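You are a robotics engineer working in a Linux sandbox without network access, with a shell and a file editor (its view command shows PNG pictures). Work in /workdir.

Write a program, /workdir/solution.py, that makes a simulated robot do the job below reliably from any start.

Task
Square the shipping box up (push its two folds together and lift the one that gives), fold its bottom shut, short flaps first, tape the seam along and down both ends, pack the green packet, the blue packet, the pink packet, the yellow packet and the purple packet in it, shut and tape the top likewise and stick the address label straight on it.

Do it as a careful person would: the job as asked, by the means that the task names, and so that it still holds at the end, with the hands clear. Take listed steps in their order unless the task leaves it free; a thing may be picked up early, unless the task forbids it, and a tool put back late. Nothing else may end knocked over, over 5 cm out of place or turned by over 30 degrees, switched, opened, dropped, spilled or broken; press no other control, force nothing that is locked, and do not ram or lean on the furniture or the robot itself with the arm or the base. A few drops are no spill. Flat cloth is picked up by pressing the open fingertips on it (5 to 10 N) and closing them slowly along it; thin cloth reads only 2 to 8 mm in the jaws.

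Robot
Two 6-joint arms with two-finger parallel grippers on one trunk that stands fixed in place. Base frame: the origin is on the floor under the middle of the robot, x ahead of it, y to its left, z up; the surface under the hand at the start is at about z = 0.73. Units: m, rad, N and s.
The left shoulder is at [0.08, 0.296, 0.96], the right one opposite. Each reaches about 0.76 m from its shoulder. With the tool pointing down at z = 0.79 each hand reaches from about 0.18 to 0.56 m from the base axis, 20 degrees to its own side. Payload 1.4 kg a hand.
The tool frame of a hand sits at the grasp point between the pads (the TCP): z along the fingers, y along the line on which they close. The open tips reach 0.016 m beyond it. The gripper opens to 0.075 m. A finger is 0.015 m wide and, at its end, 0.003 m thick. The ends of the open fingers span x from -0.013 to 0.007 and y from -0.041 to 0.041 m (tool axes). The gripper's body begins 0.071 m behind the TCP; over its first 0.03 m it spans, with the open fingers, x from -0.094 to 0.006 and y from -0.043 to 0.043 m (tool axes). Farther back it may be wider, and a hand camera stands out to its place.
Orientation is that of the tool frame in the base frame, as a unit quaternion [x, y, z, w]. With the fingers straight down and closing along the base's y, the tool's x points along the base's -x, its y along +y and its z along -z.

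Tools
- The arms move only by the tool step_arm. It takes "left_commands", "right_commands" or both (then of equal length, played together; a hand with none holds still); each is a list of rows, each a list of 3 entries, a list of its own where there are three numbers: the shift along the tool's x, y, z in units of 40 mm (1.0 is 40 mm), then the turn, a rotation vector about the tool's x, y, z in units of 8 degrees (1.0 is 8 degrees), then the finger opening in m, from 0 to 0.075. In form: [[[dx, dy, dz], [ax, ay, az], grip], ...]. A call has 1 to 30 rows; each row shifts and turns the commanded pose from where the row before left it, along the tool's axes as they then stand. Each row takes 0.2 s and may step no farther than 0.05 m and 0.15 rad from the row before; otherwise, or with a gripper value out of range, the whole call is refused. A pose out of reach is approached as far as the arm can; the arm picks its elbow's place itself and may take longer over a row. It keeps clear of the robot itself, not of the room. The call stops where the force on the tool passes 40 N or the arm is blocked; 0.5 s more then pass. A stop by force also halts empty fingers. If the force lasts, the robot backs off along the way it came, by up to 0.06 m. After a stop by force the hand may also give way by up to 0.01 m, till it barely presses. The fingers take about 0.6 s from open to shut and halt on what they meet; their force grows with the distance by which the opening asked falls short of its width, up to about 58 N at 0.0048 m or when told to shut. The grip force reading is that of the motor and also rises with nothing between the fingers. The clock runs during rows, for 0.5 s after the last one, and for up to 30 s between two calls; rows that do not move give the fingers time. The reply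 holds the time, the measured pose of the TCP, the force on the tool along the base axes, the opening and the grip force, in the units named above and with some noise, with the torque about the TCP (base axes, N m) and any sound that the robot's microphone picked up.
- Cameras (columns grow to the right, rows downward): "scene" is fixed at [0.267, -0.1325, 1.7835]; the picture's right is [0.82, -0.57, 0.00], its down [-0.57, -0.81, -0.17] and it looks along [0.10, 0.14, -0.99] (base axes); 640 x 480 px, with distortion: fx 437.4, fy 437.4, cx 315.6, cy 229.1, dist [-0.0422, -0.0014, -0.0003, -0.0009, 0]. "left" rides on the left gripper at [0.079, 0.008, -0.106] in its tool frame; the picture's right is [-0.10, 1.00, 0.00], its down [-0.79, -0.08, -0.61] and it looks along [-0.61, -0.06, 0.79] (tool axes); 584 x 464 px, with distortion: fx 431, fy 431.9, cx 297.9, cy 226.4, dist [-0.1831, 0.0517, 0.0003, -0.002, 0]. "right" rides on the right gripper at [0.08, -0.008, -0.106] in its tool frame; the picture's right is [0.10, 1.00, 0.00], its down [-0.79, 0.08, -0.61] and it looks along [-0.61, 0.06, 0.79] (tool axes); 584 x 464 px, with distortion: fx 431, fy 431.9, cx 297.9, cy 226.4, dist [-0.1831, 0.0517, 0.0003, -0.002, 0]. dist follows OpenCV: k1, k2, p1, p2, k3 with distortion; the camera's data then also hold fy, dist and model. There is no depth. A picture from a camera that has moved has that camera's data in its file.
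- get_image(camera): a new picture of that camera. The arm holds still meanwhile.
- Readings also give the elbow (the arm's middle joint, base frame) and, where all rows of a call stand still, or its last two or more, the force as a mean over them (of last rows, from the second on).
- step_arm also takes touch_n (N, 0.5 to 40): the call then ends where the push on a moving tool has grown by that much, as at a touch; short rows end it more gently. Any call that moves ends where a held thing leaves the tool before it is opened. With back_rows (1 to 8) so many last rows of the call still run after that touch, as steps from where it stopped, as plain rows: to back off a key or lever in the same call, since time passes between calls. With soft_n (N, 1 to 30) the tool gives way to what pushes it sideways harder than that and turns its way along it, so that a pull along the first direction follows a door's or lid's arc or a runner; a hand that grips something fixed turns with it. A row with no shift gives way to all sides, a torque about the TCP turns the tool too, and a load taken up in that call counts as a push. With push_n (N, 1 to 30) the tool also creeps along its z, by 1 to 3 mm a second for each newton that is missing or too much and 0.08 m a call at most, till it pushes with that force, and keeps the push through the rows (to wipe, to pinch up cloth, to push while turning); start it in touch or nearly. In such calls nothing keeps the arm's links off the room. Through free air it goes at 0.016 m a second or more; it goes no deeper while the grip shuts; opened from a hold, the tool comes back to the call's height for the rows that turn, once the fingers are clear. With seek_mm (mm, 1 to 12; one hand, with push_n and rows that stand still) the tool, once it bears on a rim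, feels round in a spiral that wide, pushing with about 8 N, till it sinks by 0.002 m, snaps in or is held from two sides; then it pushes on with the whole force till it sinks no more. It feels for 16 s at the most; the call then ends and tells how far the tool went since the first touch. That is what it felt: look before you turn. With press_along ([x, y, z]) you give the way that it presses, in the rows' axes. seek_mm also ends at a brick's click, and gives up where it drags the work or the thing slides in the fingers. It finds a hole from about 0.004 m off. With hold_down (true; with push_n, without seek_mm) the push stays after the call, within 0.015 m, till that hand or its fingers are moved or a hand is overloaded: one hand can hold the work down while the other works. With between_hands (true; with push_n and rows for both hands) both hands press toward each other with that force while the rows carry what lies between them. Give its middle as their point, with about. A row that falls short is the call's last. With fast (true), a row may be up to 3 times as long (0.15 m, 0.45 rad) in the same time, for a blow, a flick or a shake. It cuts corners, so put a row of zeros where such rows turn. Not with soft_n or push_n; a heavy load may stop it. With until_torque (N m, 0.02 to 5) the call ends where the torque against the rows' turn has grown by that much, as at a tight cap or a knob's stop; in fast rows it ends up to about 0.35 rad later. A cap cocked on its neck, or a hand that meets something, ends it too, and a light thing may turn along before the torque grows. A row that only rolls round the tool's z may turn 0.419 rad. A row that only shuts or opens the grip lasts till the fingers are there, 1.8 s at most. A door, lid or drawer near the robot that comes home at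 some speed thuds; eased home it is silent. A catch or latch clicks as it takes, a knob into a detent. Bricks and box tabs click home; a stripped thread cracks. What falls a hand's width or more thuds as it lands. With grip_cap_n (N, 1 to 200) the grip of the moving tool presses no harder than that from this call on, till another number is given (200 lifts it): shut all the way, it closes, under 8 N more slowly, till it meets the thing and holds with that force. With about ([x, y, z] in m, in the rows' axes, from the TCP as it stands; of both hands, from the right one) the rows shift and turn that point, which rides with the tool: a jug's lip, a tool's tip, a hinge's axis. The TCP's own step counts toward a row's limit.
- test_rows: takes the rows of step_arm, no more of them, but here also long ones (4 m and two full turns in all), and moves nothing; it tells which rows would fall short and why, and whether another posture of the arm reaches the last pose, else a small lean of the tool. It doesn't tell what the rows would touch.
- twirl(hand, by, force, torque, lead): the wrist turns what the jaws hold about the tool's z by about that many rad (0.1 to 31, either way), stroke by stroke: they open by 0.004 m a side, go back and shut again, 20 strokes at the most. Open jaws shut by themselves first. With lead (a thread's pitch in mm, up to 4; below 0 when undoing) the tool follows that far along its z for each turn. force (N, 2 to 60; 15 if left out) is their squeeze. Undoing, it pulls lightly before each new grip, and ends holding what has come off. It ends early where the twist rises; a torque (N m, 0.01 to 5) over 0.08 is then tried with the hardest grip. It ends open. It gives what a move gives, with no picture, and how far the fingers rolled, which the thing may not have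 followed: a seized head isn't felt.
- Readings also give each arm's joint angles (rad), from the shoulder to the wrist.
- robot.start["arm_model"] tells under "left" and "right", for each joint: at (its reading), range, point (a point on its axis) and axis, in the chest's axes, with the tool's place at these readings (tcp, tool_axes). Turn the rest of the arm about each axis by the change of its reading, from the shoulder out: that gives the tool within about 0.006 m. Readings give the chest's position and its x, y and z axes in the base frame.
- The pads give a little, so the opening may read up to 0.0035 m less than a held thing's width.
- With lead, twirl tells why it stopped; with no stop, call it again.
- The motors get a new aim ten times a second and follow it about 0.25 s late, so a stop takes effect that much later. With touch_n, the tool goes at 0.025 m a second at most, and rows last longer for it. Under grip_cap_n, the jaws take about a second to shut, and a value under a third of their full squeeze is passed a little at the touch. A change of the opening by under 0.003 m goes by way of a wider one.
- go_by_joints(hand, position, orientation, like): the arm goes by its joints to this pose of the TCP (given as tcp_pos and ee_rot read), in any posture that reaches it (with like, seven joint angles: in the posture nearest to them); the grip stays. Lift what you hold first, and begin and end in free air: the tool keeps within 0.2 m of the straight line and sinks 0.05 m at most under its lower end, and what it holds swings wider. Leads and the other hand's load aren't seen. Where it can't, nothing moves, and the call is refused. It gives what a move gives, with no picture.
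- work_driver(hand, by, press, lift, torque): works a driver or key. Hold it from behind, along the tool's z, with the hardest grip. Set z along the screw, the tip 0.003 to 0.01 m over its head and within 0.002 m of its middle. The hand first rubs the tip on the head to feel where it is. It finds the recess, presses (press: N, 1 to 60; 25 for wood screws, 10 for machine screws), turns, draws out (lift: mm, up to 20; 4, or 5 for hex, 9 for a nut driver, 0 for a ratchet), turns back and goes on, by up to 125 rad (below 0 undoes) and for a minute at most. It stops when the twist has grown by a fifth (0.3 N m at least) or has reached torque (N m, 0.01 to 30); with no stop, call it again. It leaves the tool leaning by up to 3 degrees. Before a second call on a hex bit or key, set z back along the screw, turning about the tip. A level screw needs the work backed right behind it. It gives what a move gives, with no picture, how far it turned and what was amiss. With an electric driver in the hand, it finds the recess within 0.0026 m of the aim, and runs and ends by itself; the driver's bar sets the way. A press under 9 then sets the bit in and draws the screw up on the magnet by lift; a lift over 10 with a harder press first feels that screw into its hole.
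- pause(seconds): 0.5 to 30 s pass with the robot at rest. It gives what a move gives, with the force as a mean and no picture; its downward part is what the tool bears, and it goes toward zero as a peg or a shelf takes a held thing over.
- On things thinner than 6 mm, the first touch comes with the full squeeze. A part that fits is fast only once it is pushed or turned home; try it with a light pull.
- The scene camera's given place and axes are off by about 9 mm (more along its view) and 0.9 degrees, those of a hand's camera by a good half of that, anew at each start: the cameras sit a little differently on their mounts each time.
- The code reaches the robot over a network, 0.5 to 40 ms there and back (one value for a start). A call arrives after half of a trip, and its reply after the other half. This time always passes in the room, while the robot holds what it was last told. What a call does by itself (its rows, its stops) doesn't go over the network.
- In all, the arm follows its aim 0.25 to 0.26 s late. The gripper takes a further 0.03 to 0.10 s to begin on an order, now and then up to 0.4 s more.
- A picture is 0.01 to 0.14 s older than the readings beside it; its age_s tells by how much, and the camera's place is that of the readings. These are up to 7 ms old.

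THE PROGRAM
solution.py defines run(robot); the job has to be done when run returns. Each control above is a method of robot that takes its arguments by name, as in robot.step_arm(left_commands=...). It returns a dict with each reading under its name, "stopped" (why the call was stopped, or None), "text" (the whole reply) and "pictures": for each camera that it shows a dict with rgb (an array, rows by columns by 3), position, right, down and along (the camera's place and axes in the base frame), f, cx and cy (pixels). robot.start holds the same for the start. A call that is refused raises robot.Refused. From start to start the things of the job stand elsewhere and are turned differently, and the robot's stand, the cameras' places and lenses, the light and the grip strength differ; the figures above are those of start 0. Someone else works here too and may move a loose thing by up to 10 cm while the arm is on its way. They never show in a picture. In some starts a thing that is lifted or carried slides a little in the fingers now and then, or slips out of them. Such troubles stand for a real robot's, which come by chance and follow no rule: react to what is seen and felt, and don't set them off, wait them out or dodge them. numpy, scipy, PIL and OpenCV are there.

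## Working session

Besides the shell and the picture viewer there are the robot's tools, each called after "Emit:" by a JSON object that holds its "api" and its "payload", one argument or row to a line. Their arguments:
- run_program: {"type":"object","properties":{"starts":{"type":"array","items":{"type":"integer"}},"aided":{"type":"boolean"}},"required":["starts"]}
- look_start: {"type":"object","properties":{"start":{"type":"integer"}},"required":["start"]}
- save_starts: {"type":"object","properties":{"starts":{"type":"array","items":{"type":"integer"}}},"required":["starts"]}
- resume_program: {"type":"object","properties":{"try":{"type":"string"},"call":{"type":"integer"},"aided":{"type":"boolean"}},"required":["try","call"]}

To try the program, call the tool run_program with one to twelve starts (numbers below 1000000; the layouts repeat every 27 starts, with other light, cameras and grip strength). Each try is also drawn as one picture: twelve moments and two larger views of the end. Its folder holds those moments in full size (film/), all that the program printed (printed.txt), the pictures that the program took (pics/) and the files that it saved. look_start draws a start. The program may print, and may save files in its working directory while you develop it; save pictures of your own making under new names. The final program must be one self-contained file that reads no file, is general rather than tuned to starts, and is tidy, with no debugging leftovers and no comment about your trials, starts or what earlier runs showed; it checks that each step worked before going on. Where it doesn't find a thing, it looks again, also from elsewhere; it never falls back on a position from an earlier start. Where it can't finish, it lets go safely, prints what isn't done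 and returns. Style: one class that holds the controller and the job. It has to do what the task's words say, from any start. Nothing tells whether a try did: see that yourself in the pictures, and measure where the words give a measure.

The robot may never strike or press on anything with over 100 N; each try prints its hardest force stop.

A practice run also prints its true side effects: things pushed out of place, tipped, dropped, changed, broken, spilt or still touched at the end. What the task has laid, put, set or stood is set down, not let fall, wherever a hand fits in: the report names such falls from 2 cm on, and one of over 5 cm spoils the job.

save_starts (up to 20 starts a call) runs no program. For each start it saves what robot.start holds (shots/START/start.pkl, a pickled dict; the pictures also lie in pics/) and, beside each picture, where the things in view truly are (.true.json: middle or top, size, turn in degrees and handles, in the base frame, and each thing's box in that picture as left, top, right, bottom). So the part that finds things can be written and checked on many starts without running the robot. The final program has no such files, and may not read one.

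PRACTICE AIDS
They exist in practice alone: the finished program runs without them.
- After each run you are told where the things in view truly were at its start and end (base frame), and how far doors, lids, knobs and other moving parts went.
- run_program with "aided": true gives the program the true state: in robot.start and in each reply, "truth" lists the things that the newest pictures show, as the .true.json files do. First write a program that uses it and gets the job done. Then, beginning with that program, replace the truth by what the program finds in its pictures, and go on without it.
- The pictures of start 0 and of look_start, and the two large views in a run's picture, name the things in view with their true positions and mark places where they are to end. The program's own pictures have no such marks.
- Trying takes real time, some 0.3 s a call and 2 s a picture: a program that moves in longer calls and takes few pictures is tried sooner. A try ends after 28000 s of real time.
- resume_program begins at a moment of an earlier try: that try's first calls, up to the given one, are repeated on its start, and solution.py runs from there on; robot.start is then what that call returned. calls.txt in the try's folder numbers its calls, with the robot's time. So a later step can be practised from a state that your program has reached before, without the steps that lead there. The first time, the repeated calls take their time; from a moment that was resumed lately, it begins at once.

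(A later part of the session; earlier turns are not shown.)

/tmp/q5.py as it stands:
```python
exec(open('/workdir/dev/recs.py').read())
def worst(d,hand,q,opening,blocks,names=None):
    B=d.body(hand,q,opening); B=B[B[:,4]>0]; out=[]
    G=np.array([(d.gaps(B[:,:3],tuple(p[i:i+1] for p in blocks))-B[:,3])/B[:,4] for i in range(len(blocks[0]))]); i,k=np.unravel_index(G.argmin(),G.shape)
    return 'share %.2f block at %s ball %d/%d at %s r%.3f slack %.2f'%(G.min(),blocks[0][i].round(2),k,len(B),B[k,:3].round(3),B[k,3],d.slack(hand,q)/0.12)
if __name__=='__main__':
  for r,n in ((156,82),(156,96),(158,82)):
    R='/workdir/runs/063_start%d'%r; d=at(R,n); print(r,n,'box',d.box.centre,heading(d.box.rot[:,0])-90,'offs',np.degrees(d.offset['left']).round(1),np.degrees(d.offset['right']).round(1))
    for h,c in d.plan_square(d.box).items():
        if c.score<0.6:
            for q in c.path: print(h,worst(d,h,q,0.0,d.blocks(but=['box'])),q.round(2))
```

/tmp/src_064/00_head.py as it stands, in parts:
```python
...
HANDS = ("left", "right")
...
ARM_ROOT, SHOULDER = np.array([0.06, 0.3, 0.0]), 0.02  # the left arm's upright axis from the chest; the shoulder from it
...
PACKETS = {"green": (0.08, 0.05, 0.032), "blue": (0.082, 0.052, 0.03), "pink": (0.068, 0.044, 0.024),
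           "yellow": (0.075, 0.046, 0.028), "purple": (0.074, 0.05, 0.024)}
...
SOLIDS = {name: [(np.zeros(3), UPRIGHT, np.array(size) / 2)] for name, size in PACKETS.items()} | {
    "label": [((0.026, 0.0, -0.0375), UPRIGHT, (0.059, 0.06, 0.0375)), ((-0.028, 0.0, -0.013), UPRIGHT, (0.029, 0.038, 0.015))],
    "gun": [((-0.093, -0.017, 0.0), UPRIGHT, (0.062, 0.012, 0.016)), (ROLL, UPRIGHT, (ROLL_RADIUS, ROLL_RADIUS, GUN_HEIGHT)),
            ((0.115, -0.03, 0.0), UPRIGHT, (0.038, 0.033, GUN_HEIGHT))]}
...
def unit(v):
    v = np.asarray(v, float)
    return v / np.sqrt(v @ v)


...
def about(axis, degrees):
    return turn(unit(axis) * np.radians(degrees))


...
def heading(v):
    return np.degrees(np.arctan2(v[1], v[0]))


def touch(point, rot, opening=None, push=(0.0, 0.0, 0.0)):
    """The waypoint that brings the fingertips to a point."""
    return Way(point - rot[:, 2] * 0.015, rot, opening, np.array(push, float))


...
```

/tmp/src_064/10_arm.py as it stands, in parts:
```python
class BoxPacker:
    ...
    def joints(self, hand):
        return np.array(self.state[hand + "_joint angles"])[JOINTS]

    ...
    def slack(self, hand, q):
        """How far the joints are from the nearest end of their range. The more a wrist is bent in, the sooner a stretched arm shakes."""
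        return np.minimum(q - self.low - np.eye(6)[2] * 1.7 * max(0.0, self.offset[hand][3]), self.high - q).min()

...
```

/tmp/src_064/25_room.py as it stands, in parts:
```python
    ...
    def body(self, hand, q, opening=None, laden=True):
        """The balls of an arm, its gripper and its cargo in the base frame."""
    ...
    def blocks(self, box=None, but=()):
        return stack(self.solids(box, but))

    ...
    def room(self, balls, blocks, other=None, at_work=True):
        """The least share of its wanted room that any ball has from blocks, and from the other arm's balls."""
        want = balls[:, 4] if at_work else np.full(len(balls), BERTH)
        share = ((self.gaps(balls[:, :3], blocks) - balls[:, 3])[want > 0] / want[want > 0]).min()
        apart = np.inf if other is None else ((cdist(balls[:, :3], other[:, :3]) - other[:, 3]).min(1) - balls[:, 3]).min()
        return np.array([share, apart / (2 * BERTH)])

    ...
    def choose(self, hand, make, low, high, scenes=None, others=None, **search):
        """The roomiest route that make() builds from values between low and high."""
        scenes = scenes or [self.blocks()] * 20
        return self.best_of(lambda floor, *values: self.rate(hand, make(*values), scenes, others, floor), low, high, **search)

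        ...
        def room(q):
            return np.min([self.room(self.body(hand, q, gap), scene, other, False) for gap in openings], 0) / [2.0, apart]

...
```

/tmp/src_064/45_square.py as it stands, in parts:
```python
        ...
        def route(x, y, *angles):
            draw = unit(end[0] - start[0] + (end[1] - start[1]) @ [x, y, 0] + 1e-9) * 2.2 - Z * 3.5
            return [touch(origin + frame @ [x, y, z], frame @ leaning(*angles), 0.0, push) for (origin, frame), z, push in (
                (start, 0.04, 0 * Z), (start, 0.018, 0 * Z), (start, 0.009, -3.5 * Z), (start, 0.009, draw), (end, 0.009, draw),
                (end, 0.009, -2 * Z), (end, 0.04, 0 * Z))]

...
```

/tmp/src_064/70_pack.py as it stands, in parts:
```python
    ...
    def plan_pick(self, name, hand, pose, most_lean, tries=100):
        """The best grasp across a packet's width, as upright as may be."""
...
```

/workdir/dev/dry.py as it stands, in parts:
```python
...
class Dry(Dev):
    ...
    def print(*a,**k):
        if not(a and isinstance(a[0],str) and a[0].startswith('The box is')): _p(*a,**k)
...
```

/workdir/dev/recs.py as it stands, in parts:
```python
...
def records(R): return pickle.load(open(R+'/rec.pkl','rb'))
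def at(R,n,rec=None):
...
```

View /workdir/v/m.png

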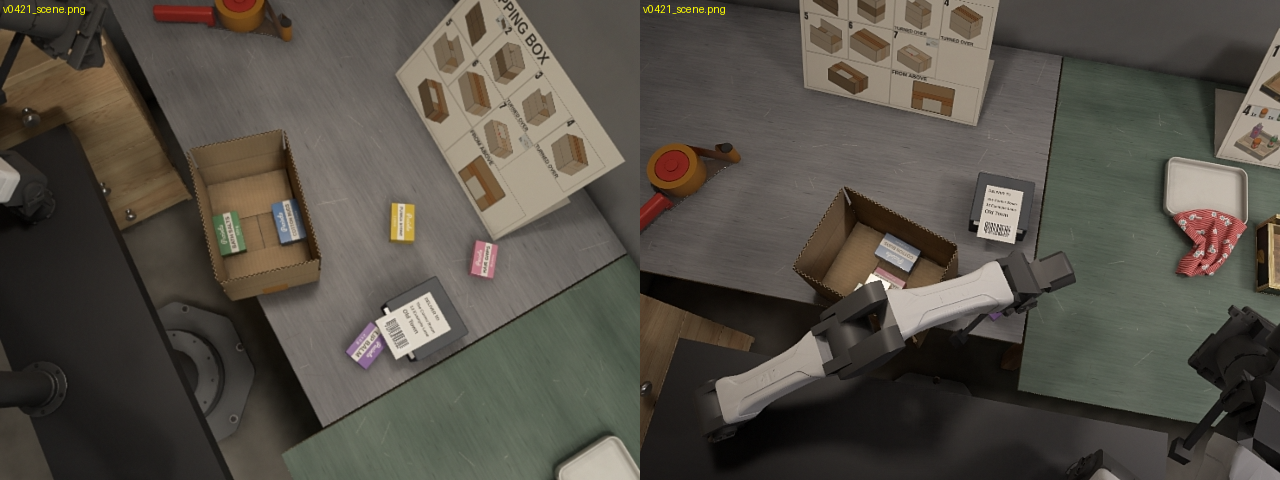

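```bash
cd /workdir && cat > /tmp/r2.py <<'E'
exec(open('/tmp/q5.py').read().split("if __name__")[0])
R='/workdir/runs/064_start156'
rec=records(R)
for r in rec:
    if r['n'] in (531,532,534,535): print(r['n'],r['reply'].get('stopped'),r['reply'].get('text','')[:300].replace('\n',' | '), np.round(r['reply']['right_joint angles'],2))
d=at(R,533); print(d.box.flaps, d.goal['right'].round(2), d.low.round(2), d.high.round(2))
for R,n,name in (('/workdir/runs/064_start172',291,'pink'),('/workdir/runs/064_start172',421,'pink'),('/workdir/runs/064_start186',413,'purple'),('/workdir/runs/064_start186',599,'purple')):
    d=at(R,n); print(R[-3:],n,d.things[name][0].round(3),'edge',d.edge,'rim',d.rim)
    for h in HANDS:
        for lean in (52,65,75):
            p=d.plan_pick(name,h,d.things[name],lean,200); print('  ',h,lean,round(p.score,2),p.values.round(0), worst(d,h,p.path[1],p.route[1].opening,d.blocks(but=[name])) if p.score>-1 else '')
E
python3 /tmp/r2.py; sed -n 1,197p src/20_move.py
```

```text
531 None clock: 1498.8 | left_tcp_pos: [0.3548, 0.2629, 0.7937] | left_ee_rot: [-0.023, 0.798, -0.57, 0.197] | left_ft_force: [-0.5, -2.7, 1.6] | left_moment: [-0.04, -0.02, 0.02] | left_finger_gap: 0.0 | left_finger_force: 40.4 | left_joint angles: [-0.419, 0.773, 0.0, 2.135, 0.431, 0.283, -0.51] | left_elbow: [0.2444, 0.3 [ 0.62  0.94  0.    0.97  0.47  0.84 -0.65]
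532 None clock: 1502.2 | left_tcp_pos: [0.43, 0.2249, 0.916] | left_ee_rot: [-0.159, 0.844, -0.466, 0.213] | left_ft_force: [3.8, 3.7, 0.7] | left_moment: [-0.05, 0.05, -0.12] | left_finger_gap: 0.0 | left_finger_force: 40.3 | left_joint angles: [-0.197, 0.246, 0.0, 2.215, 0.033, 0.635, 0.51] | left_elbow: [0.142, 0.3195, 1 [ 0.62  0.94  0.    0.97  0.47  0.84 -0.65]
534 None clock: 1505.5 | left_tcp_pos: [0.4349, 0.2102, 0.892] | left_ee_rot: [-0.153, 0.845, -0.467, 0.212] | left_ft_force: [-3.7, 0.9, 1.4] | left_mean force: [-3.01, 0.54, 1.82] | left_moment: [-0.02, 0.03, -0.02] | left_finger_gap: 0.0 | left_finger_force: 39.7 | left_joint angles: [-0.152, 0.321, 0.0, 2.244, -0.103, 0 [ 0.7   0.94  0.    1.07  0.38  0.79 -0.6 ]
535 None clock: 1507.3 | left_tcp_pos: [0.441, 0.2044, 0.8553] | left_ee_rot: [-0.298, 0.792, -0.521, 0.109] | left_ft_force: [0.6, 1.5, 6.8] | left_moment: [-0.08, -0.07, -0.08] | left_finger_gap: 0.0 | left_finger_force: 39.3 | left_joint angles: [-0.168, 0.527, 0.0, 2.262, -0.328, 0.592, 0.925] | left_elbow: [0.2118, 0.3 [ 0.74  1.04  0.    0.94  0.52  0.96 -0.58]
[[90. 90. 90. 90.]
 [90. 90. 50. 50.]] [ 0.62  0.93  1.    0.46  0.85 -0.64] [-2.58 -1.54  0.46 -1.54  0.03 -2.06] [3.02 2.06 3.05 1.54 3.11 2.06]
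172 291 [ 0.758 -0.171  0.742] edge 0.32300000000000023 rim -0.19749350179152267
   left 52 -22.1 [-31.  18. -12.] 
   left 65 -19.75 [ 65. -18. -12.] 
   left 75 -19.43 [ 75. -18. -12.] 
   right 52 -3.06 [ 52. -18. -12.] 
   right 65 -1.19 [ 62. -17.  -1.] 
   right 75 -1.16 [ 61. -13. -11.] 
172 421 [ 0.759 -0.126  0.742] edge 0.32300000000000023 rim -0.19749350179152267
   left 52 -17.73 [ 47. -18. -12.] 
   left 65 -16.48 [ 65. -18. -12.] 
   left 75 -16.06 [ 75. -18. -12.] 
   right 52 -3.61 [ 52. -18. -12.] 
   right 65 -1.96 [ 65.  -9. -12.] 
   right 75 -1.88 [ 66. -12.  -4.] 
186 413 [ 0.38  -0.097  0.742] edge 0.2870000000000002 rim -0.11671295907920727
   left 52 0.97 [-0. -6. -0.] share 1.01 block at [0.43 0.08 0.88] ball 121/174 at [ 0.407 -0.039  0.907] r0.000 slack 2.31
   left 65 0.96 [ 0. -7. -0.] share 1.11 block at [0.43 0.08 0.88] ball 121/174 at [ 0.409 -0.039  0.907] r0.000 slack 2.46
   left 75 0.97 [-0. -6. -1.] share 1.08 block at [0.43 0.08 0.88] ball 121/174 at [ 0.407 -0.04   0.907] r0.000 slack 1.94
   right 52 0.86 [44.  1. -0.] share 1.30 block at [ 0.31 -0.    0.87] ball 118/174 at [ 0.353 -0.031  0.856] r0.000 slack 5.01
   right 65 0.86 [43.  1. -0.] share 1.18 block at [ 0.31 -0.    0.87] ball 118/174 at [ 0.353 -0.03   0.856] r0.000 slack 5.11
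   right 75 0.84 [38.  9.  0.] share 1.02 block at [ 0.31 -0.    0.87] ball 118/174 at [ 0.35  -0.027  0.853] r0.000 slack 6.06
186 599 [0.502 0.045 0.742] edge 0.2870000000000002 rim -0.11671295907920727
   left 52 0.99 [ 0. -0. -1.] share 1.57 block at [0.42 0.09 0.88] ball 145/174 at [ 0.417 -0.014  0.906] r0.000 slack 2.02
   left 65 0.99 [ 0. -0. -1.] share 1.53 block at [0.42 0.09 0.88] ball 145/174 at [ 0.417 -0.015  0.905] r0.000 slack 2.12
   left 75 0.99 [ 1. -0. -1.] share 1.49 block at [0.42 0.09 0.88] ball 145/174 at [ 0.415 -0.016  0.904] r0.000 slack 2.33
   right 52 0.89 [22. -1.  4.] share 1.01 block at [ 0.49 -0.09  0.79] ball 128/174 at [ 0.454 -0.058  0.822] r0.000 slack 2.13
   right 65 0.89 [21. -1.  4.] share 1.02 block at [ 0.49 -0.09  0.79] ball 128/174 at [ 0.454 -0.058  0.822] r0.000 slack 2.04
   right 75 0.89 [22. -2.  3.] share 1.02 block at [0.42 0.09 0.88] ball 73/174 at [0.432 0.055 0.846] r0.000 slack 2.33
    # ---------------------------------------------------------------- motion

    def wrench_map(self, hand, q):
        """Joint torques per force and torque at the TCP, and the wrench that bears the hand's load."""
        tcp, rot, points, spins = self.forward(hand, q + self.offset[hand])
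        mass, centre = self.load[hand] or (0.0, np.zeros(3))
        weight = 9.81 * mass * Z
        return np.hstack([cross(spins, tcp - points), spins]), np.r_[weight, cross(rot @ centre, weight)]

    def effort(self, hand, arm=np.zeros(3)):
        """The force with which the hand pushes, so far from the TCP, from how far its joints trail their aim."""
        q = self.joints(hand)
        jac, load = self.wrench_map(hand, q)
        torque = STIFFNESS * (self.aim[hand] - q - 0.7 * self.lead[hand]) - jac @ load
        trust = 1 / (STIFFNESS * FRICTION)
        return np.linalg.lstsq((jac[:, :3] + jac[:, 3:] @ skew(arm)) * trust[:, None], torque * trust, rcond=None)[0]

    def bear_down(self, hand, way, force):
        """The waypoint with the fingertips pressing down with a force, or with as much of it as the arm can keep up."""
        jac = self.wrench_map(hand, self.inverse(hand, *way[:2]))[0][:, :3]
        push = -Z * min(force, 0.08 / np.linalg.norm(jac.T @ (jac[:, 2] / STIFFNESS)))
        return way._replace(push=np.r_[push, cross(way.rot[:, 2] * 0.015, push)])

    def strain(self, hand, push):
        """How far the joints' aim has to lie beyond their goal, for their friction, the load and a push."""
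        jac, load = self.wrench_map(hand, self.goal[hand])
        strain = self.lead[hand] + jac @ (push + load) / STIFFNESS
        return strain * min(1.0, MOST_STRAIN / (np.linalg.norm(jac[:, 3:].T @ strain) + 1e-9))

    def row(self, hand, q, opening, push):
        """The next row of commands for a hand, toward joint readings."""
        self.lead[hand] = np.clip(self.lead[hand] + 4 * (q - self.goal[hand]), -FRICTION, FRICTION)
        self.goal[hand], self.grip[hand], self.push[hand] = q, opening, push
        place, rot = self.forward(hand, self.aim[hand])[:2]
        aim = np.clip(q + self.strain(hand, push), self.low + 0.02, self.high - 0.02)
        while True:
            new_place, new_rot = self.forward(hand, aim)[:2]
            shift, twist = rot.T @ (new_place - place), turn_of(rot.T @ new_rot)
            if np.linalg.norm(shift) < 0.049 and np.linalg.norm(twist) < 0.148:
                break
            aim = aim + 0.15 * (self.aim[hand] - aim)
        self.aim[hand] = aim
        self.trail[hand].append((aim, q, self.lead[hand], push))
        return [(shift / 0.04).tolist(), (np.degrees(twist) / 8).tolist(), float(opening)]

    def seems_blocked(self, hand, share=1.0):
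        """Whether the robot would take an arm that rests with a share of its push for blocked: far off its aim, with little force."""
        q, strain = self.goal[hand], self.strain(hand, self.push[hand] * share)
        force = np.linalg.lstsq(self.wrench_map(hand, q)[0], STIFFNESS * strain, rcond=None)[0][:3]
        return np.linalg.norm(self.forward(hand, q + strain)[0] - self.target(hand)[0]) > MOST_LAG[0] + MOST_LAG[1] * np.linalg.norm(force)

    def settling_row(self, hand):
        """A last row that keeps an arm from seeming blocked: the motors take a load over from the friction, or a push is eased."""
        if self.seems_blocked(hand) and self.load[hand]:
            jac, load = self.wrench_map(hand, self.goal[hand])
            self.lead[hand] = 0.8 * FRICTION * np.sign(jac @ load)
        share = next((share for share in np.linspace(1, 0.5, 11) if not self.seems_blocked(hand, share)), 0.5)
        return self.row(hand, self.goal[hand], self.grip[hand], self.push[hand] * share)

    def send(self, tracks, **options):
        """Play tracks (hand -> a row each of joints, opening and push)."""
        count = max(len(track) for track in tracks.values())
        for first in range(0, count, 29):
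            self.trail = {hand: [(self.aim[hand], self.goal[hand], self.lead[hand], self.push[hand])] for hand in tracks}
            rows = {hand: [self.row(hand, *track[min(i, len(track) - 1)]) for i in range(first, min(count, first + 29))]
                    for hand, track in tracks.items()}
            if any(self.seems_blocked(hand) for hand in tracks):
                rows = {hand: rows[hand] + [self.settling_row(hand)] for hand in tracks}
            self.state = self.robot.step_arm(**{hand + "_commands": rows[hand] for hand in tracks}, **options)
            self.sounds += (self.state.get("heard") or "").replace(",", " ").split()
            if self.state["stopped"]:
                self.heed_stop(self.state["stopped"])
            else:
                self.heed_shortfall()

    def heed_shortfall(self):
        """A row that the robot can't finish ends the call, and leaves the aims as far as they have got."""
        short = re.search(r"(left|right) hand out of reach.*?row (\d+):.*?short by ([\d.]+)", self.state["text"])
        if not short:
            return
        for hand, trail in self.trail.items():
            before, after = trail[int(short[2]) - 1:][:2]
            step = np.linalg.norm(self.forward(hand, after[0])[0] - self.forward(hand, before[0])[0])
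            share = 1 - min(1.0, float(short[3]) / (step + 1e-6)) * (hand == short[1])
            self.aim[hand], self.goal[hand], self.lead[hand], self.push[hand] = (a + (b - a) * share for a, b in zip(before, after))
            self.adrift.add(hand)
        raise Halted("a pose is out of reach")

    def heed_stop(self, stop):
        """A stop takes the strain off both arms. An arm that only sags under its load may be taken for blocked; it goes on."""
        moved = list(self.trail)
        near = "blocked" in stop and all(np.linalg.norm(self.pose(hand)[0] - self.target(hand)[0]) < 0.045 for hand in moved)
        sagging = near and all(self.load[hand] and not self.push[hand].any() for hand in moved)
        for hand in HANDS:
            jac, load = self.wrench_map(hand, self.joints(hand))
            self.goal[hand], self.aim[hand] = self.joints(hand), self.joints(hand) + jac @ load / STIFFNESS
            self.lead[hand], self.push[hand] = np.zeros(6), np.zeros(6)
            self.adrift.add(hand)
        if "left the tool" in stop:
            self.lose(max(moved, key=lambda hand: hand + " hand" in stop))
            raise Slipped(stop)
        if not sagging:
            raise (Halted if near else Setback)(stop)
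        self.resync()

    def resync(self):
        """After a stop the robot's aim is known only roughly. Set it anew, and take up the hold on the flaps again."""
        for hand in sorted(hand for hand in self.adrift if not self.push[hand].any()):
            place, rot = self.forward(hand, self.aim[hand])[:2]
            back = np.array(self.state["chest axes"]).T @ self.base[0].T
            place = self.state["chest position"] + back @ (place - self.base[1])
            with suppress(self.robot.Refused):
                self.state = self.robot.go_by_joints(hand=hand, position=place.tolist(),
                                                     orientation=Rotation.from_matrix(back @ rot).as_quat().tolist(),
                                                     like=self.state[hand + "_joint angles"])
                if not self.state["stopped"]:
                    self.adrift.discard(hand)
        if self.hold_down and not self.push["right"].any():
            self.move(0.06, right=self.hold_down)

    @staticmethod
    def rows_between(a, b, speed):
        """How many rows it takes from one pose to another."""
        return max(np.linalg.norm(b[0] - a[0]) / min(0.042, speed * 0.2),
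                   np.linalg.norm(turn_of(a[1].T @ b[1])) / min(0.13, speed * 0.8 + 0.03))

    def swing(self, speed=0.2, **paths):
        """Go through joint readings, or lists of them, on straight lines in joint space."""
        self.resync()
        tracks = {}
        for hand, path in paths.items():
            here, rows = self.goal[hand], []
            for there in np.reshape(path, (-1, 6)):
                shares = np.linspace(0, 1, 13)
                poses = [self.forward(hand, here + (there - here) * share) for share in shares]
                clock = np.cumsum([0] + [self.rows_between(a, b, speed) + 1e-6 for a, b in zip(poses, poses[1:])])
                rows += [here + (there - here) * np.interp(t, clock, shares) for t in np.linspace(0, clock[-1], int(clock[-1]) + 2)[1:]]
                rows.append(there)
                here = there
            tracks[hand] = [(q, self.grip[hand], np.zeros(6)) for q in rows[:-1]]
        self.send(tracks)

    def move(self, speed=0.1, wait=0, options=None, **routes):
        """Move one hand or both on straight lines through a waypoint or a list of them."""
        routes = {hand: route if isinstance(route, list) else [route] for hand, route in routes.items()}
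        here = {hand: Way(*self.target(hand), self.grip[hand], self.push[hand]) for hand in routes}
        tracks = {hand: [] for hand in routes}
        for k in range(max(len(route) for route in routes.values())):
            there, count = {}, 1
            for hand, route in routes.items():
                way = Way(*route[min(k, len(route) - 1)])
                there[hand] = way._replace(opening=here[hand].opening if way.opening is None else way.opening,
                                           push=np.r_[way.push, np.zeros(3)][:6])
                count = max(count, self.rows_between(here[hand], way, speed),
                            np.linalg.norm((there[hand].push - here[hand].push)[:3]) / (1 + 10 * speed))
            for hand in routes:
                a, b = here[hand], there[hand]
                twist = turn_of(a.rot.T @ b.rot)
                tracks[hand] += [(self.posture(hand, a.place + (b.place - a.place) * share, a.rot @ turn(twist * share)),
                                  b.opening, a.push + (b.push - a.push) * share)
                                 for share in np.linspace(0, 1, int(np.ceil(count)) + 1)[1:]]
            here = there
        self.send({hand: track + track[-1:] * wait for hand, track in tracks.items()}, **(options or {}))

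    def fingers(self, wait=3, options=None, **openings):
        self.send({hand: [(self.goal[hand], opening, self.push[hand])] * wait for hand, opening in openings.items()},
                  **(options or {}))

    def move_both(self, speed, steps):
        self.move(speed, **{hand: [step[hand] for step in steps] for hand in HANDS})

    def back_off(self, hand):
        """Let a hand stop pushing and draw back a little: along its fingers, if it can, and upward."""
        place, rot = self.target(hand)
        shifts = [shift for shift in (Z * 0.015 - rot[:, 2] * 0.022, Z * 0.02)
                  if self.slack(hand, self.inverse(hand, place + shift, rot)) > 0.03]
        self.move(0.07, **{hand: [Way(place + shift, rot) for shift in [0 * Z] + shifts[:1]]})

    def free_hands(self):
        return HANDS[:1] if self.hold_down else HANDS

    def tips(self, hand):
        place, rot = self.pose(hand)
        return place + rot[:, 2] * 0.015

    def let_go(self, hand):
        """Note that a hand carries nothing any more."""
        self.holding[hand], self.load[hand], self.cargo[hand] = None, None, np.zeros((0, 5))

    def lose(self, hand):
        """Note that what a hand carried lies somewhere under it."""
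        name = self.holding[hand]
        if name in self.things:
            centre, rot = self.gun_pose() if name == "gun" else (self.tips(hand), self.things[name][1])
            self.things[name] = np.r_[centre[:2], HEIGHTS[name]], about(Z, heading(rot[:, 0]))
            self.lost.add(name)
        self.let_go(hand)
```

```bash
cd /workdir && cat > /tmp/r3.py <<'E'
exec(open('/tmp/q5.py').read().split("if __name__")[0])
R='/workdir/runs/064_start172'
rec=records(R)
for r in rec:
    if r['n'] in (296,297,313,314,323,324,341,342):
        t=r['reply'].get('text',''); print(r['n'],r['reply'].get('stopped'),[l for l in t.split('\n') if not l.startswith(('left_','chest'))])
d=at(R,324); print({k:v[0].round(3) for k,v in d.things.items()}); 
for b in d.fixed: print(b[0].round(3),b[2].round(3),round(heading(b[1][:,0])))
print(SOLIDS['feeder'], d.things['feeder'])
for n in (297,324,314):
    d=at(R,n); print(n,worst(d,'right',d.joints('right'),0.0,d.blocks(but=['pink'])))
E
python3 /tmp/r3.py; ls runs/064_start172/v03[0-3]*; sed -n 20,60p src/55_flaps.py
```

```text
296 None ['clock: 796.2', 'right_tcp_pos: [0.7609, -0.2039, 0.7635]', 'right_ee_rot: [0.629, 0.669, 0.285, 0.276]', 'right_ft_force: [0.3, -0.4, 3.5]', 'right_moment: [-0.01, 0.27, 0.06]', 'right_finger_gap: 0.0001', 'right_finger_force: 39.3', 'right_joint angles: [0.08, 1.499, 0.0, 0.513, 0.314, 1.595, 1.58]', 'right_elbow: [0.3443, -0.2775, 0.9792]', "right joints allow a turn about the tool's z of: [0.349, -0.175]", 'stops so far: 1']
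297 None ['clock: 798.7', 'right_tcp_pos: [0.7568, -0.2041, 0.7713]', 'right_ee_rot: [0.657, 0.653, 0.247, 0.286]', 'right_ft_force: [10.3, -4.2, -8.3]', 'right_moment: [0.16, -0.31, 0.38]', 'right_finger_gap: 0.0001', 'right_finger_force: 39.0', 'right_joint angles: [0.105, 1.471, 0.0, 0.501, 0.403, 1.696, 1.632]', 'right_elbow: [0.3411, -0.268, 0.9842]', "right joints allow a turn about the tool's z of: [0.349, 0.0]", 'stops so far: 1']
313 None ['clock: 861.5', 'right_tcp_pos: [0.7481, -0.2142, 0.7625]', 'right_ee_rot: [-0.267, 0.824, 0.158, 0.474]', 'right_ft_force: [-1.3, -0.8, 4.5]', 'right_moment: [0.0, 0.03, -0.1]', 'right_finger_gap: 0.0001', 'right_finger_force: 39.1', 'right_joint angles: [0.023, 1.492, 0.0, 0.536, 0.157, 1.051, -0.33]', 'right_elbow: [0.3446, -0.2948, 0.9778]', "right joints allow a turn about the tool's z of: [0.175, -1.745]", 'stops so far: 1']
314 None ['clock: 864.0', 'right_tcp_pos: [0.7106, -0.2169, 0.7856]', 'right_ee_rot: [-0.283, 0.878, 0.109, 0.37]', 'right_ft_force: [-0.5, -1.0, -1.0]', 'right_moment: [-0.06, -0.12, 0.02]', 'right_finger_gap: 0.0001', 'right_finger_force: 39.5', 'right_joint angles: [0.059, 1.374, 0.0, 0.525, 0.525, 1.197, -0.421]', 'right_elbow: [0.3364, -0.2814, 1.0092]', "right joints allow a turn about the tool's z of: [0.175, -1.571]", 'stops so far: 1']
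323 None ['clock: 897.0', 'right_tcp_pos: [0.7527, -0.2072, 0.7682]', 'right_ee_rot: [0.665, 0.652, 0.25, 0.263]', 'right_ft_force: [-2.3, 0.1, 5.3]', 'right_moment: [-0.07, 0.4, 0.03]', 'right_finger_gap: 0.0001', 'right_finger_force: 39.1', 'right_joint angles: [0.091, 1.47, 0.0, 0.504, 0.428, 1.658, 1.648]', 'right_elbow: [0.3399, -0.2722, 0.9875]', "right joints allow a turn about the tool's z of: [0.349, -0.175]", 'stops so far: 1']
324 None ['clock: 899.5', 'right_tcp_pos: [0.7535, -0.1825, 0.7683]', 'right_ee_rot: [0.676, 0.636, 0.246, 0.28]', 'right_ft_force: [11.8, -0.1, -9.5]', 'right_moment: [0.05, -0.37, 0.16]', 'right_finger_gap: 0.0001', 'right_finger_force: 39.3', 'right_joint angles: [0.147, 1.48, 0.0, 0.49, 0.424, 1.737, 1.712]', 'right_elbow: [0.3421, -0.2578, 0.9819]', "right joints allow a turn about the tool's z of: [0.349, -0.175]", 'stops so far: 1']
341 None ['clock: 964.8', 'right_tcp_pos: [0.7443, -0.2131, 0.7627]', 'right_ee_rot: [0.625, 0.696, 0.264, 0.237]', 'right_ft_force: [-7.3, 0.3, 4.4]', 'right_moment: [0.04, -0.12, 0.0]', 'right_finger_gap: 0.0001', 'right_finger_force: 39.2', 'right_joint angles: [0.054, 1.473, 0.0, 0.508, 0.436, 1.538, 1.532]', 'right_elbow: [0.3406, -0.2877, 0.987]', "right joints allow a turn about the tool's z of: [0.524, -0.175]", 'stops so far: 1']
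342 None ['clock: 968.8', 'right_tcp_pos: [0.7313, -0.0973, 0.7839]', 'right_ee_rot: [0.625, 0.688, 0.264, 0.256]', 'right_ft_force: [8.7, 3.0, -4.7]', 'right_moment: [-0.09, -0.13, -0.07]', 'right_finger_gap: 0.0001', 'right_finger_force: 39.6', 'right_joint angles: [0.264, 1.44, 0.0, 0.503, 0.456, 1.707, 1.686]', 'right_elbow: [0.3318, -0.225, 0.9919]', "right joints allow a turn about the tool's z of: [0.349, -0.175]", 'stops so far: 1']
{'label': array([ 0.57 , -0.178,  0.805]), 'gun': array([0.527, 0.615, 0.759]), 'pink': array([ 0.751, -0.132,  0.742]), 'yellow': array([0.648, 0.01 , 0.744]), 'purple': array([ 0.476, -0.174,  0.742])}
[0.5  0.   0.23] [2.  2.  0.5] 0
[0.055 0.    0.85 ] [0.115 0.41  0.04 ] 0
[-0.02  0.    1.3 ] [0.04 0.04 0.45] 0
[0.06 0.3  0.94] [0.042 0.042 0.06 ] 0
[ 0.06 -0.3   0.94] [0.042 0.042 0.06 ] 0
[0.886 0.108 0.876] [0.003 0.33  0.17 ] 0
[0.093 0.77  0.5  ] [0.2  0.3  0.47] 0
runs/064_start172/v0300_scene.png
runs/064_start172/v0302_scene.png
runs/064_start172/v0308_scene.png
runs/064_start172/v0310_scene.png
runs/064_start172/v0312_right.png
runs/064_start172/v0315_scene.png
runs/064_start172/v0318_scene.png
runs/064_start172/v0320_scene.png
runs/064_start172/v0322_right.png
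runs/064_start172/v0325_scene.png
runs/064_start172/v0327_scene.png
runs/064_start172/v0329_scene.png
runs/064_start172/v0331_right.png
runs/064_start172/v0334_scene.png
runs/064_start172/v0336_scene.png
runs/064_start172/v0338_scene.png
        """How far a flap is folded, by the place of the fingertips on it."""
        centre, rot, _ = self.upper_flap(self.with_flaps(pair, 0), self.side_for(hand, pair))
        _, up, outward = (self.tips(hand) - centre) @ rot + Y * FLAP / 2
        return np.degrees(np.arctan2(-outward, up))

    def plan_fold(self, hand, pair, states, track, others):
        """A route on which the shut fingertips follow a track on their flap."""
        outward = self.panels(self.box)[self.side_for(hand, pair)][1][:, 2]
        along = cross(Z, outward)
        angles = np.array([state.flaps[self.upper_end(), pair[0]] for state in states])

        def route(spin, twist, *leans):
            inward, sideways = np.interp(angles, [0, 92, 145], leans[:3]), np.interp(angles, [0, 92, 145], leans[3:])
            return [touch(point, about(outward, sideways[k]) @ about(along, inward[k]) @ axes(-Z, along)
                          @ about(Z, spin + twist * angles[k] / angles[-1]), 0.0, push) for k, (point, push) in enumerate(track)]

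        scenes, plans = [self.blocks(state, self.packed) for state in states], []
        for spin in (165, 90, 150, 0, -90):
            plans.append(self.choose(hand, route, [spin - 45, -40, 40, 10, -15, -45, -45, -30], [spin + 45, 40, 70, 60, 40, 45, 45, 30],
                                     scenes, others, first=[spin, 0, 52, 40, 18, 0, 0, 0], tries=250))
            if plans[-1].score > 0.9 - 0.05 * len(plans):
                break
        return max(plans, key=lambda plan: plan.score)

    def plan_short(self):
        """Routes for both hands; the first keeps to its own side of the box."""
        states, tracks = self.fold_tracks(SHORT, (72, 92, (92 + OVERFOLD) / 2, OVERFOLD))
        middle, frame = self.seam()
        fence = np.array([(*middle + frame @ [0.016, b, h], 0, 0) for b in np.arange(-0.08, 0.09, 0.02) for h in np.arange(0, 0.2, 0.02)])
        right = self.plan_fold("right", SHORT, states, tracks["right"], [fence] * len(states))
        return dict(right=right, left=self.plan_fold("left", SHORT, states, tracks["left"], [self.body("right", q, 0.0) for q in right.path]))

    def plan_spread(self):
        """Routes on which both hands reach in between the long flaps and bend them outward."""
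        angle, plans, others = self.flap_angle(LONG), {}, None
        states = [self.with_flaps(LONG, value) for value in (angle, angle, angle, -8, -18 - 0.7 * max(angle, 3))]
        scenes = [self.blocks(state) for state in states[:2]] + [self.blocks(self.with_flaps(LONG, state.flaps[self.upper_end(), 2] - 12))
                                                                 for state in states[2:]]
        for hand in HANDS[::-1]:
            flaps = [self.upper_flap(state, self.side_for(hand, LONG)) for state in states]
            outward = self.panels(self.box)[self.side_for(hand, LONG)][1][:, 2]Traceback (most recent call last):
  File "/tmp/r3.py", line 9, in <module>
    print(SOLIDS['feeder'], d.things['feeder'])
          ~~~~~~^^^^^^^^^^
KeyError: 'feeder'
```

```bash
cd /workdir && python3 dev/mont.py 3 0.8 runs/064_start172/v0322_right.png runs/064_start172/v0325_scene.png runs/064_start172/v0312_right.png runs/064_start172/v0315_scene.png runs/064_start172/v0331_right.png runs/064_start172/v0300_scene.png; sed -n 1,19p src/55_flaps.py
```

```text
    # ---------------------------------------------------------------- flaps

    def fold_tracks(self, pair, onward):
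        """States of the box as two facing flaps fold together, and for each hand the point of its flap and the push on it.

        The pushes cancel. They trail the flaps' turn, so that the flap that stands more upright bears the greater moment.
        """
        angles = np.maximum((0, 0, 14, 30, 48, *onward), self.flap_angle(pair))
        states, reach = [self.with_flaps(pair, angle) for angle in angles], REACH[pair[0]]
        tracks = {hand: [] for hand in HANDS}
        for k, (state, angle) in enumerate(zip(states, angles)):
            for hand in HANDS:
                centre, rot, half = self.upper_flap(state, self.side_for(hand, pair))
                push = rot @ [0, np.interp(angle, [0, 30, 60, 100], [0.1, 0.5, 0.5, 0.0]), -1] * np.interp(angle, *CREASE) * (k > 1)
                tracks[hand].append((centre + rot @ [0, reach - FLAP / 2, 0.003 if k else 0.025], push * 2 * half[0] / reach))
        return states, tracks

    def bend(self, hand, pair):
```

View /workdir/v/m.png

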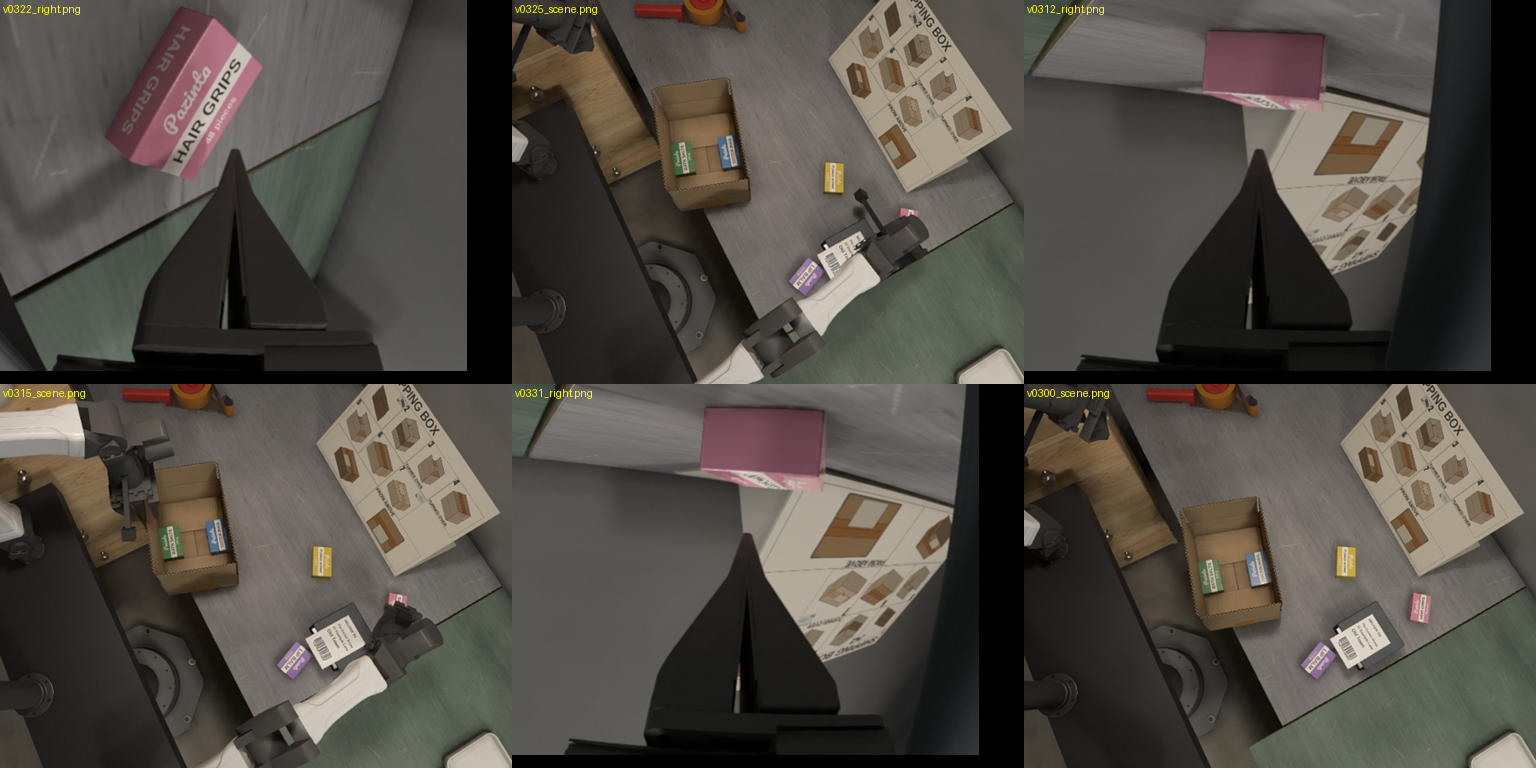

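```bash
cd /workdir && cat > /tmp/r4.py <<'E'
exec(open('/tmp/q5.py').read().split("if __name__")[0])
R='/workdir/runs/064_start172'
print(SOLIDS['label'])
for n in (297,324,314):
    d=at(R,n); print(n,worst(d,'right',d.joints('right'),0.0,d.blocks(but=['pink'])))
for n in (291,421):
  d=at(R,n); centre,rot=d.things['pink']; print(n,centre,heading(rot[:,0]),d.things['label'][0],heading(d.things['label'][1][:,0]))
  half=np.array(PACKETS['pink'])/2
  for yaw0,L in ((180,0.04),(160,0.04),(140,0.04),(140,0.08),(120,0.08),(120,0.17),(140,0.17)):
    shift=about(Z,yaw0)@X*L
    def route(u,v,spin,yaw,lean,last):
        top=centre+rot@[u,v,half[2]]-unit(shift)*0.007
        return [touch(top+shift*s+Z*up,about(Z,yaw)@about(Y,180-lean-(last-lean)*s)@about(Z,spin),0.0) for s,up in ((0,.025),(0,.003),(.5,.001),(1,.001),(1,.025))]
    u,v,_=half*[0.45,0.2,0]
    ahead=heading(centre-ARM_ROOT*[1,-1,1])
    p=d.choose('right',route,[-u,-v,-180,ahead-60,0,0],[u,v,180,ahead+60,65,65],tries=900,first=[0,0,0,ahead,20,20],scenes=[d.blocks(but=['pink'])]*9)
    k=np.argmin([min(d.slack('right',q)/0.12,d.room(d.body('right',q,0.0),d.blocks(but=['pink'])).min()) for q in p.path])
    print(yaw0,L,round(p.score,2),p.values.round(2),k,worst(d,'right',p.path[k],0.0,d.blocks(but=['pink'])),p.path[k].round(2))
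E
python3 /tmp/r4.py; grep -n "def slack" -A8 src/10_arm.py; grep -n "self.low" src/10_arm.py src/30_calib.py
```

```text
[((0.026, 0.0, -0.0375), array([[1., 0., 0.],
       [0., 1., 0.],
       [0., 0., 1.]]), (0.059, 0.06, 0.0375)), ((-0.028, 0.0, -0.013), array([[1., 0., 0.],
       [0., 1., 0.],
       [0., 0., 1.]]), (0.029, 0.038, 0.015))]
297 share 0.63 block at [ 0.6  -0.18  0.77] ball 65/174 at [ 0.658 -0.172  0.815] r0.000 slack 0.34
324 share 0.51 block at [ 0.6  -0.18  0.77] ball 65/174 at [ 0.655 -0.146  0.813] r0.000 slack 0.25
314 share 0.98 block at [ 0.6  -0.18  0.77] ball 134/174 at [ 0.596 -0.252  0.807] r0.000 slack 0.54
291 [ 0.758 -0.171  0.742] 51.97726642710522 [ 0.576 -0.177  0.805] 5.287015344782838
180 0.04 -0.37 [ -0.    -0.    78.62 -12.7   53.59  36.29] 3 share -0.37 block at [ 0.6  -0.18  0.77] ball 64/174 at [ 0.648 -0.159  0.8  ] r0.000 slack 0.01 [0.15 1.45 0.46 0.66 1.82 1.72]
160 0.04 -0.32 [ -0.     0.   -24.24  34.58  62.21  46.09] 1 share -0.32 block at [ 0.6  -0.18  0.77] ball 73/174 at [ 0.658 -0.199  0.794] r0.000 slack 2.09 [ 0.07  1.43  0.71 -0.01  1.15 -0.66]
140 0.04 -0.15 [  0.01   0.   -51.45  42.87  62.96  48.3 ] 2 share -0.15 block at [ 0.6  -0.18  0.77] ball 73/174 at [ 0.662 -0.207  0.791] r0.000 slack 1.35 [ 0.11  1.45  0.62  0.22  1.09 -1.26]
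140 0.08 -0.36 [  0.01  -0.   -47.59  35.37  55.39  39.63] 3 share -0.36 block at [ 0.6  -0.18  0.77] ball 72/174 at [ 0.63  -0.141  0.801] r0.000 slack 0.20 [ 0.24  1.43  0.48  0.59  1.36 -1.09]
120 0.08 -0.3 [  0.     0.   -70.22  14.39  49.52  44.17] 1 share -0.30 block at [ 0.6  -0.18  0.77] ball 73/174 at [ 0.657 -0.19   0.8  ] r0.000 slack 0.43 [ 0.2   1.49  0.51  0.3   1.57 -1.23]
120 0.17 -0.34 [ -0.01  -0.    57.34 -22.53  50.91  51.07] 2 share -0.34 block at [ 0.6  -0.18  0.77] ball 74/174 at [ 0.628 -0.117  0.792] r0.000 slack 2.75 [0.34 1.34 0.79 0.31 2.15 1.56]
140 0.17 -0.47 [ -0.01   0.    80.   -18.87  44.16  19.29] 2 share -0.47 block at [ 0.6  -0.18  0.77] ball 31/174 at [ 0.648 -0.114  0.8  ] r0.000 slack 0.92 [0.25 1.33 0.66 0.71 1.89 1.95]
421 [ 0.759 -0.126  0.742] 50.62175782606166 [ 0.558 -0.178  0.805] 1.5173678810079665
180 0.04 0.35 [ -0.    -0.   -49.22  39.43  61.53  45.11] 4 share 1.12 block at [ 0.58 -0.18  0.77] ball 72/174 at [ 0.65  -0.163  0.817] r0.000 slack 0.35 [ 0.19  1.4   0.5   0.53  1.26 -1.19]
160 0.04 0.26 [ 0.01  0.   40.19  2.05 59.42 47.97] 3 share 0.26 block at [ 0.58 -0.18  0.77] ball 65/174 at [ 0.634 -0.143  0.809] r0.000 slack 0.38 [0.24 1.46 0.51 0.38 1.76 0.88]
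140 0.04 0.23 [  0.02   0.   -74.03  27.68  63.02  49.55] 3 share 0.23 block at [ 0.58 -0.18  0.77] ball 83/174 at [ 0.638 -0.113  0.803] r0.000 slack 1.35 [ 0.29  1.44  0.62  0.24  1.46 -1.39]
140 0.08 0.23 [  0.02  -0.   -77.04  24.82  60.04  43.28] 2 share 0.23 block at [ 0.58 -0.18  0.77] ball 73/174 at [ 0.645 -0.135  0.793] r0.000 slack 2.05 [ 0.3   1.42  0.71  0.14  1.51 -1.4 ]
120 0.08 0.33 [ -0.01   0.   -76.28  36.77  48.4   41.3 ] 2 share 0.33 block at [ 0.58 -0.18  0.77] ball 83/174 at [ 0.638 -0.14   0.81 ] r0.000 slack 1.01 [ 0.25  1.43  0.58  0.4   1.33 -1.58]
120 0.17 0.89 [-0.    0.   49.29 -0.23 56.1  48.97] 1 share 0.89 block at [ 0.58 -0.18  0.77] ball 65/174 at [ 0.656 -0.157  0.793] r0.000 slack 1.26 [0.2  1.46 0.61 0.12 1.78 1.01]
140 0.17 0.6 [  0.01  -0.   -82.93  22.61  57.49  38.14] 2 share 0.60 block at [ 0.58 -0.18  0.77] ball 73/174 at [ 0.613 -0.107  0.8  ] r0.000 slack 3.54 [ 0.38  1.32  0.89  0.13  1.6  -1.43]
112:    def slack(self, hand, q):
113-        """How far the joints are from the nearest end of their range. The more a wrist is bent in, the sooner a stretched arm shakes."""
114-        return np.minimum(q - self.low - np.eye(6)[2] * 1.7 * max(0.0, self.offset[hand][3]), self.high - q).min()
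115-
116-    def posture(self, hand, place, rot):
117-        """Joint readings for a pose, or for one close to it if it is just out of reach."""
118-        q = np.clip(self.inverse(hand, place, rot, 0.26 + self.offset[hand][2]), self.low + 0.03, self.high - 0.03)
119-        self.check(self.rows_between(self.pose_at(hand, q), (place, rot), 0.06) < 1, "a pose is out of the %s arm's reach" % hand)
120-        return q
src/10_arm.py:9:        self.low, self.high = np.array(self.state["arm_model"]["left"]["range"])[JOINTS].T
src/10_arm.py:10:        self.low[2] = 0.46  # short of the straight elbow
src/10_arm.py:114:        return np.minimum(q - self.low - np.eye(6)[2] * 1.7 * max(0.0, self.offset[hand][3]), self.high - q).min()
src/10_arm.py:118:        q = np.clip(self.inverse(hand, place, rot, 0.26 + self.offset[hand][2]), self.low + 0.03, self.high - 0.03)
```

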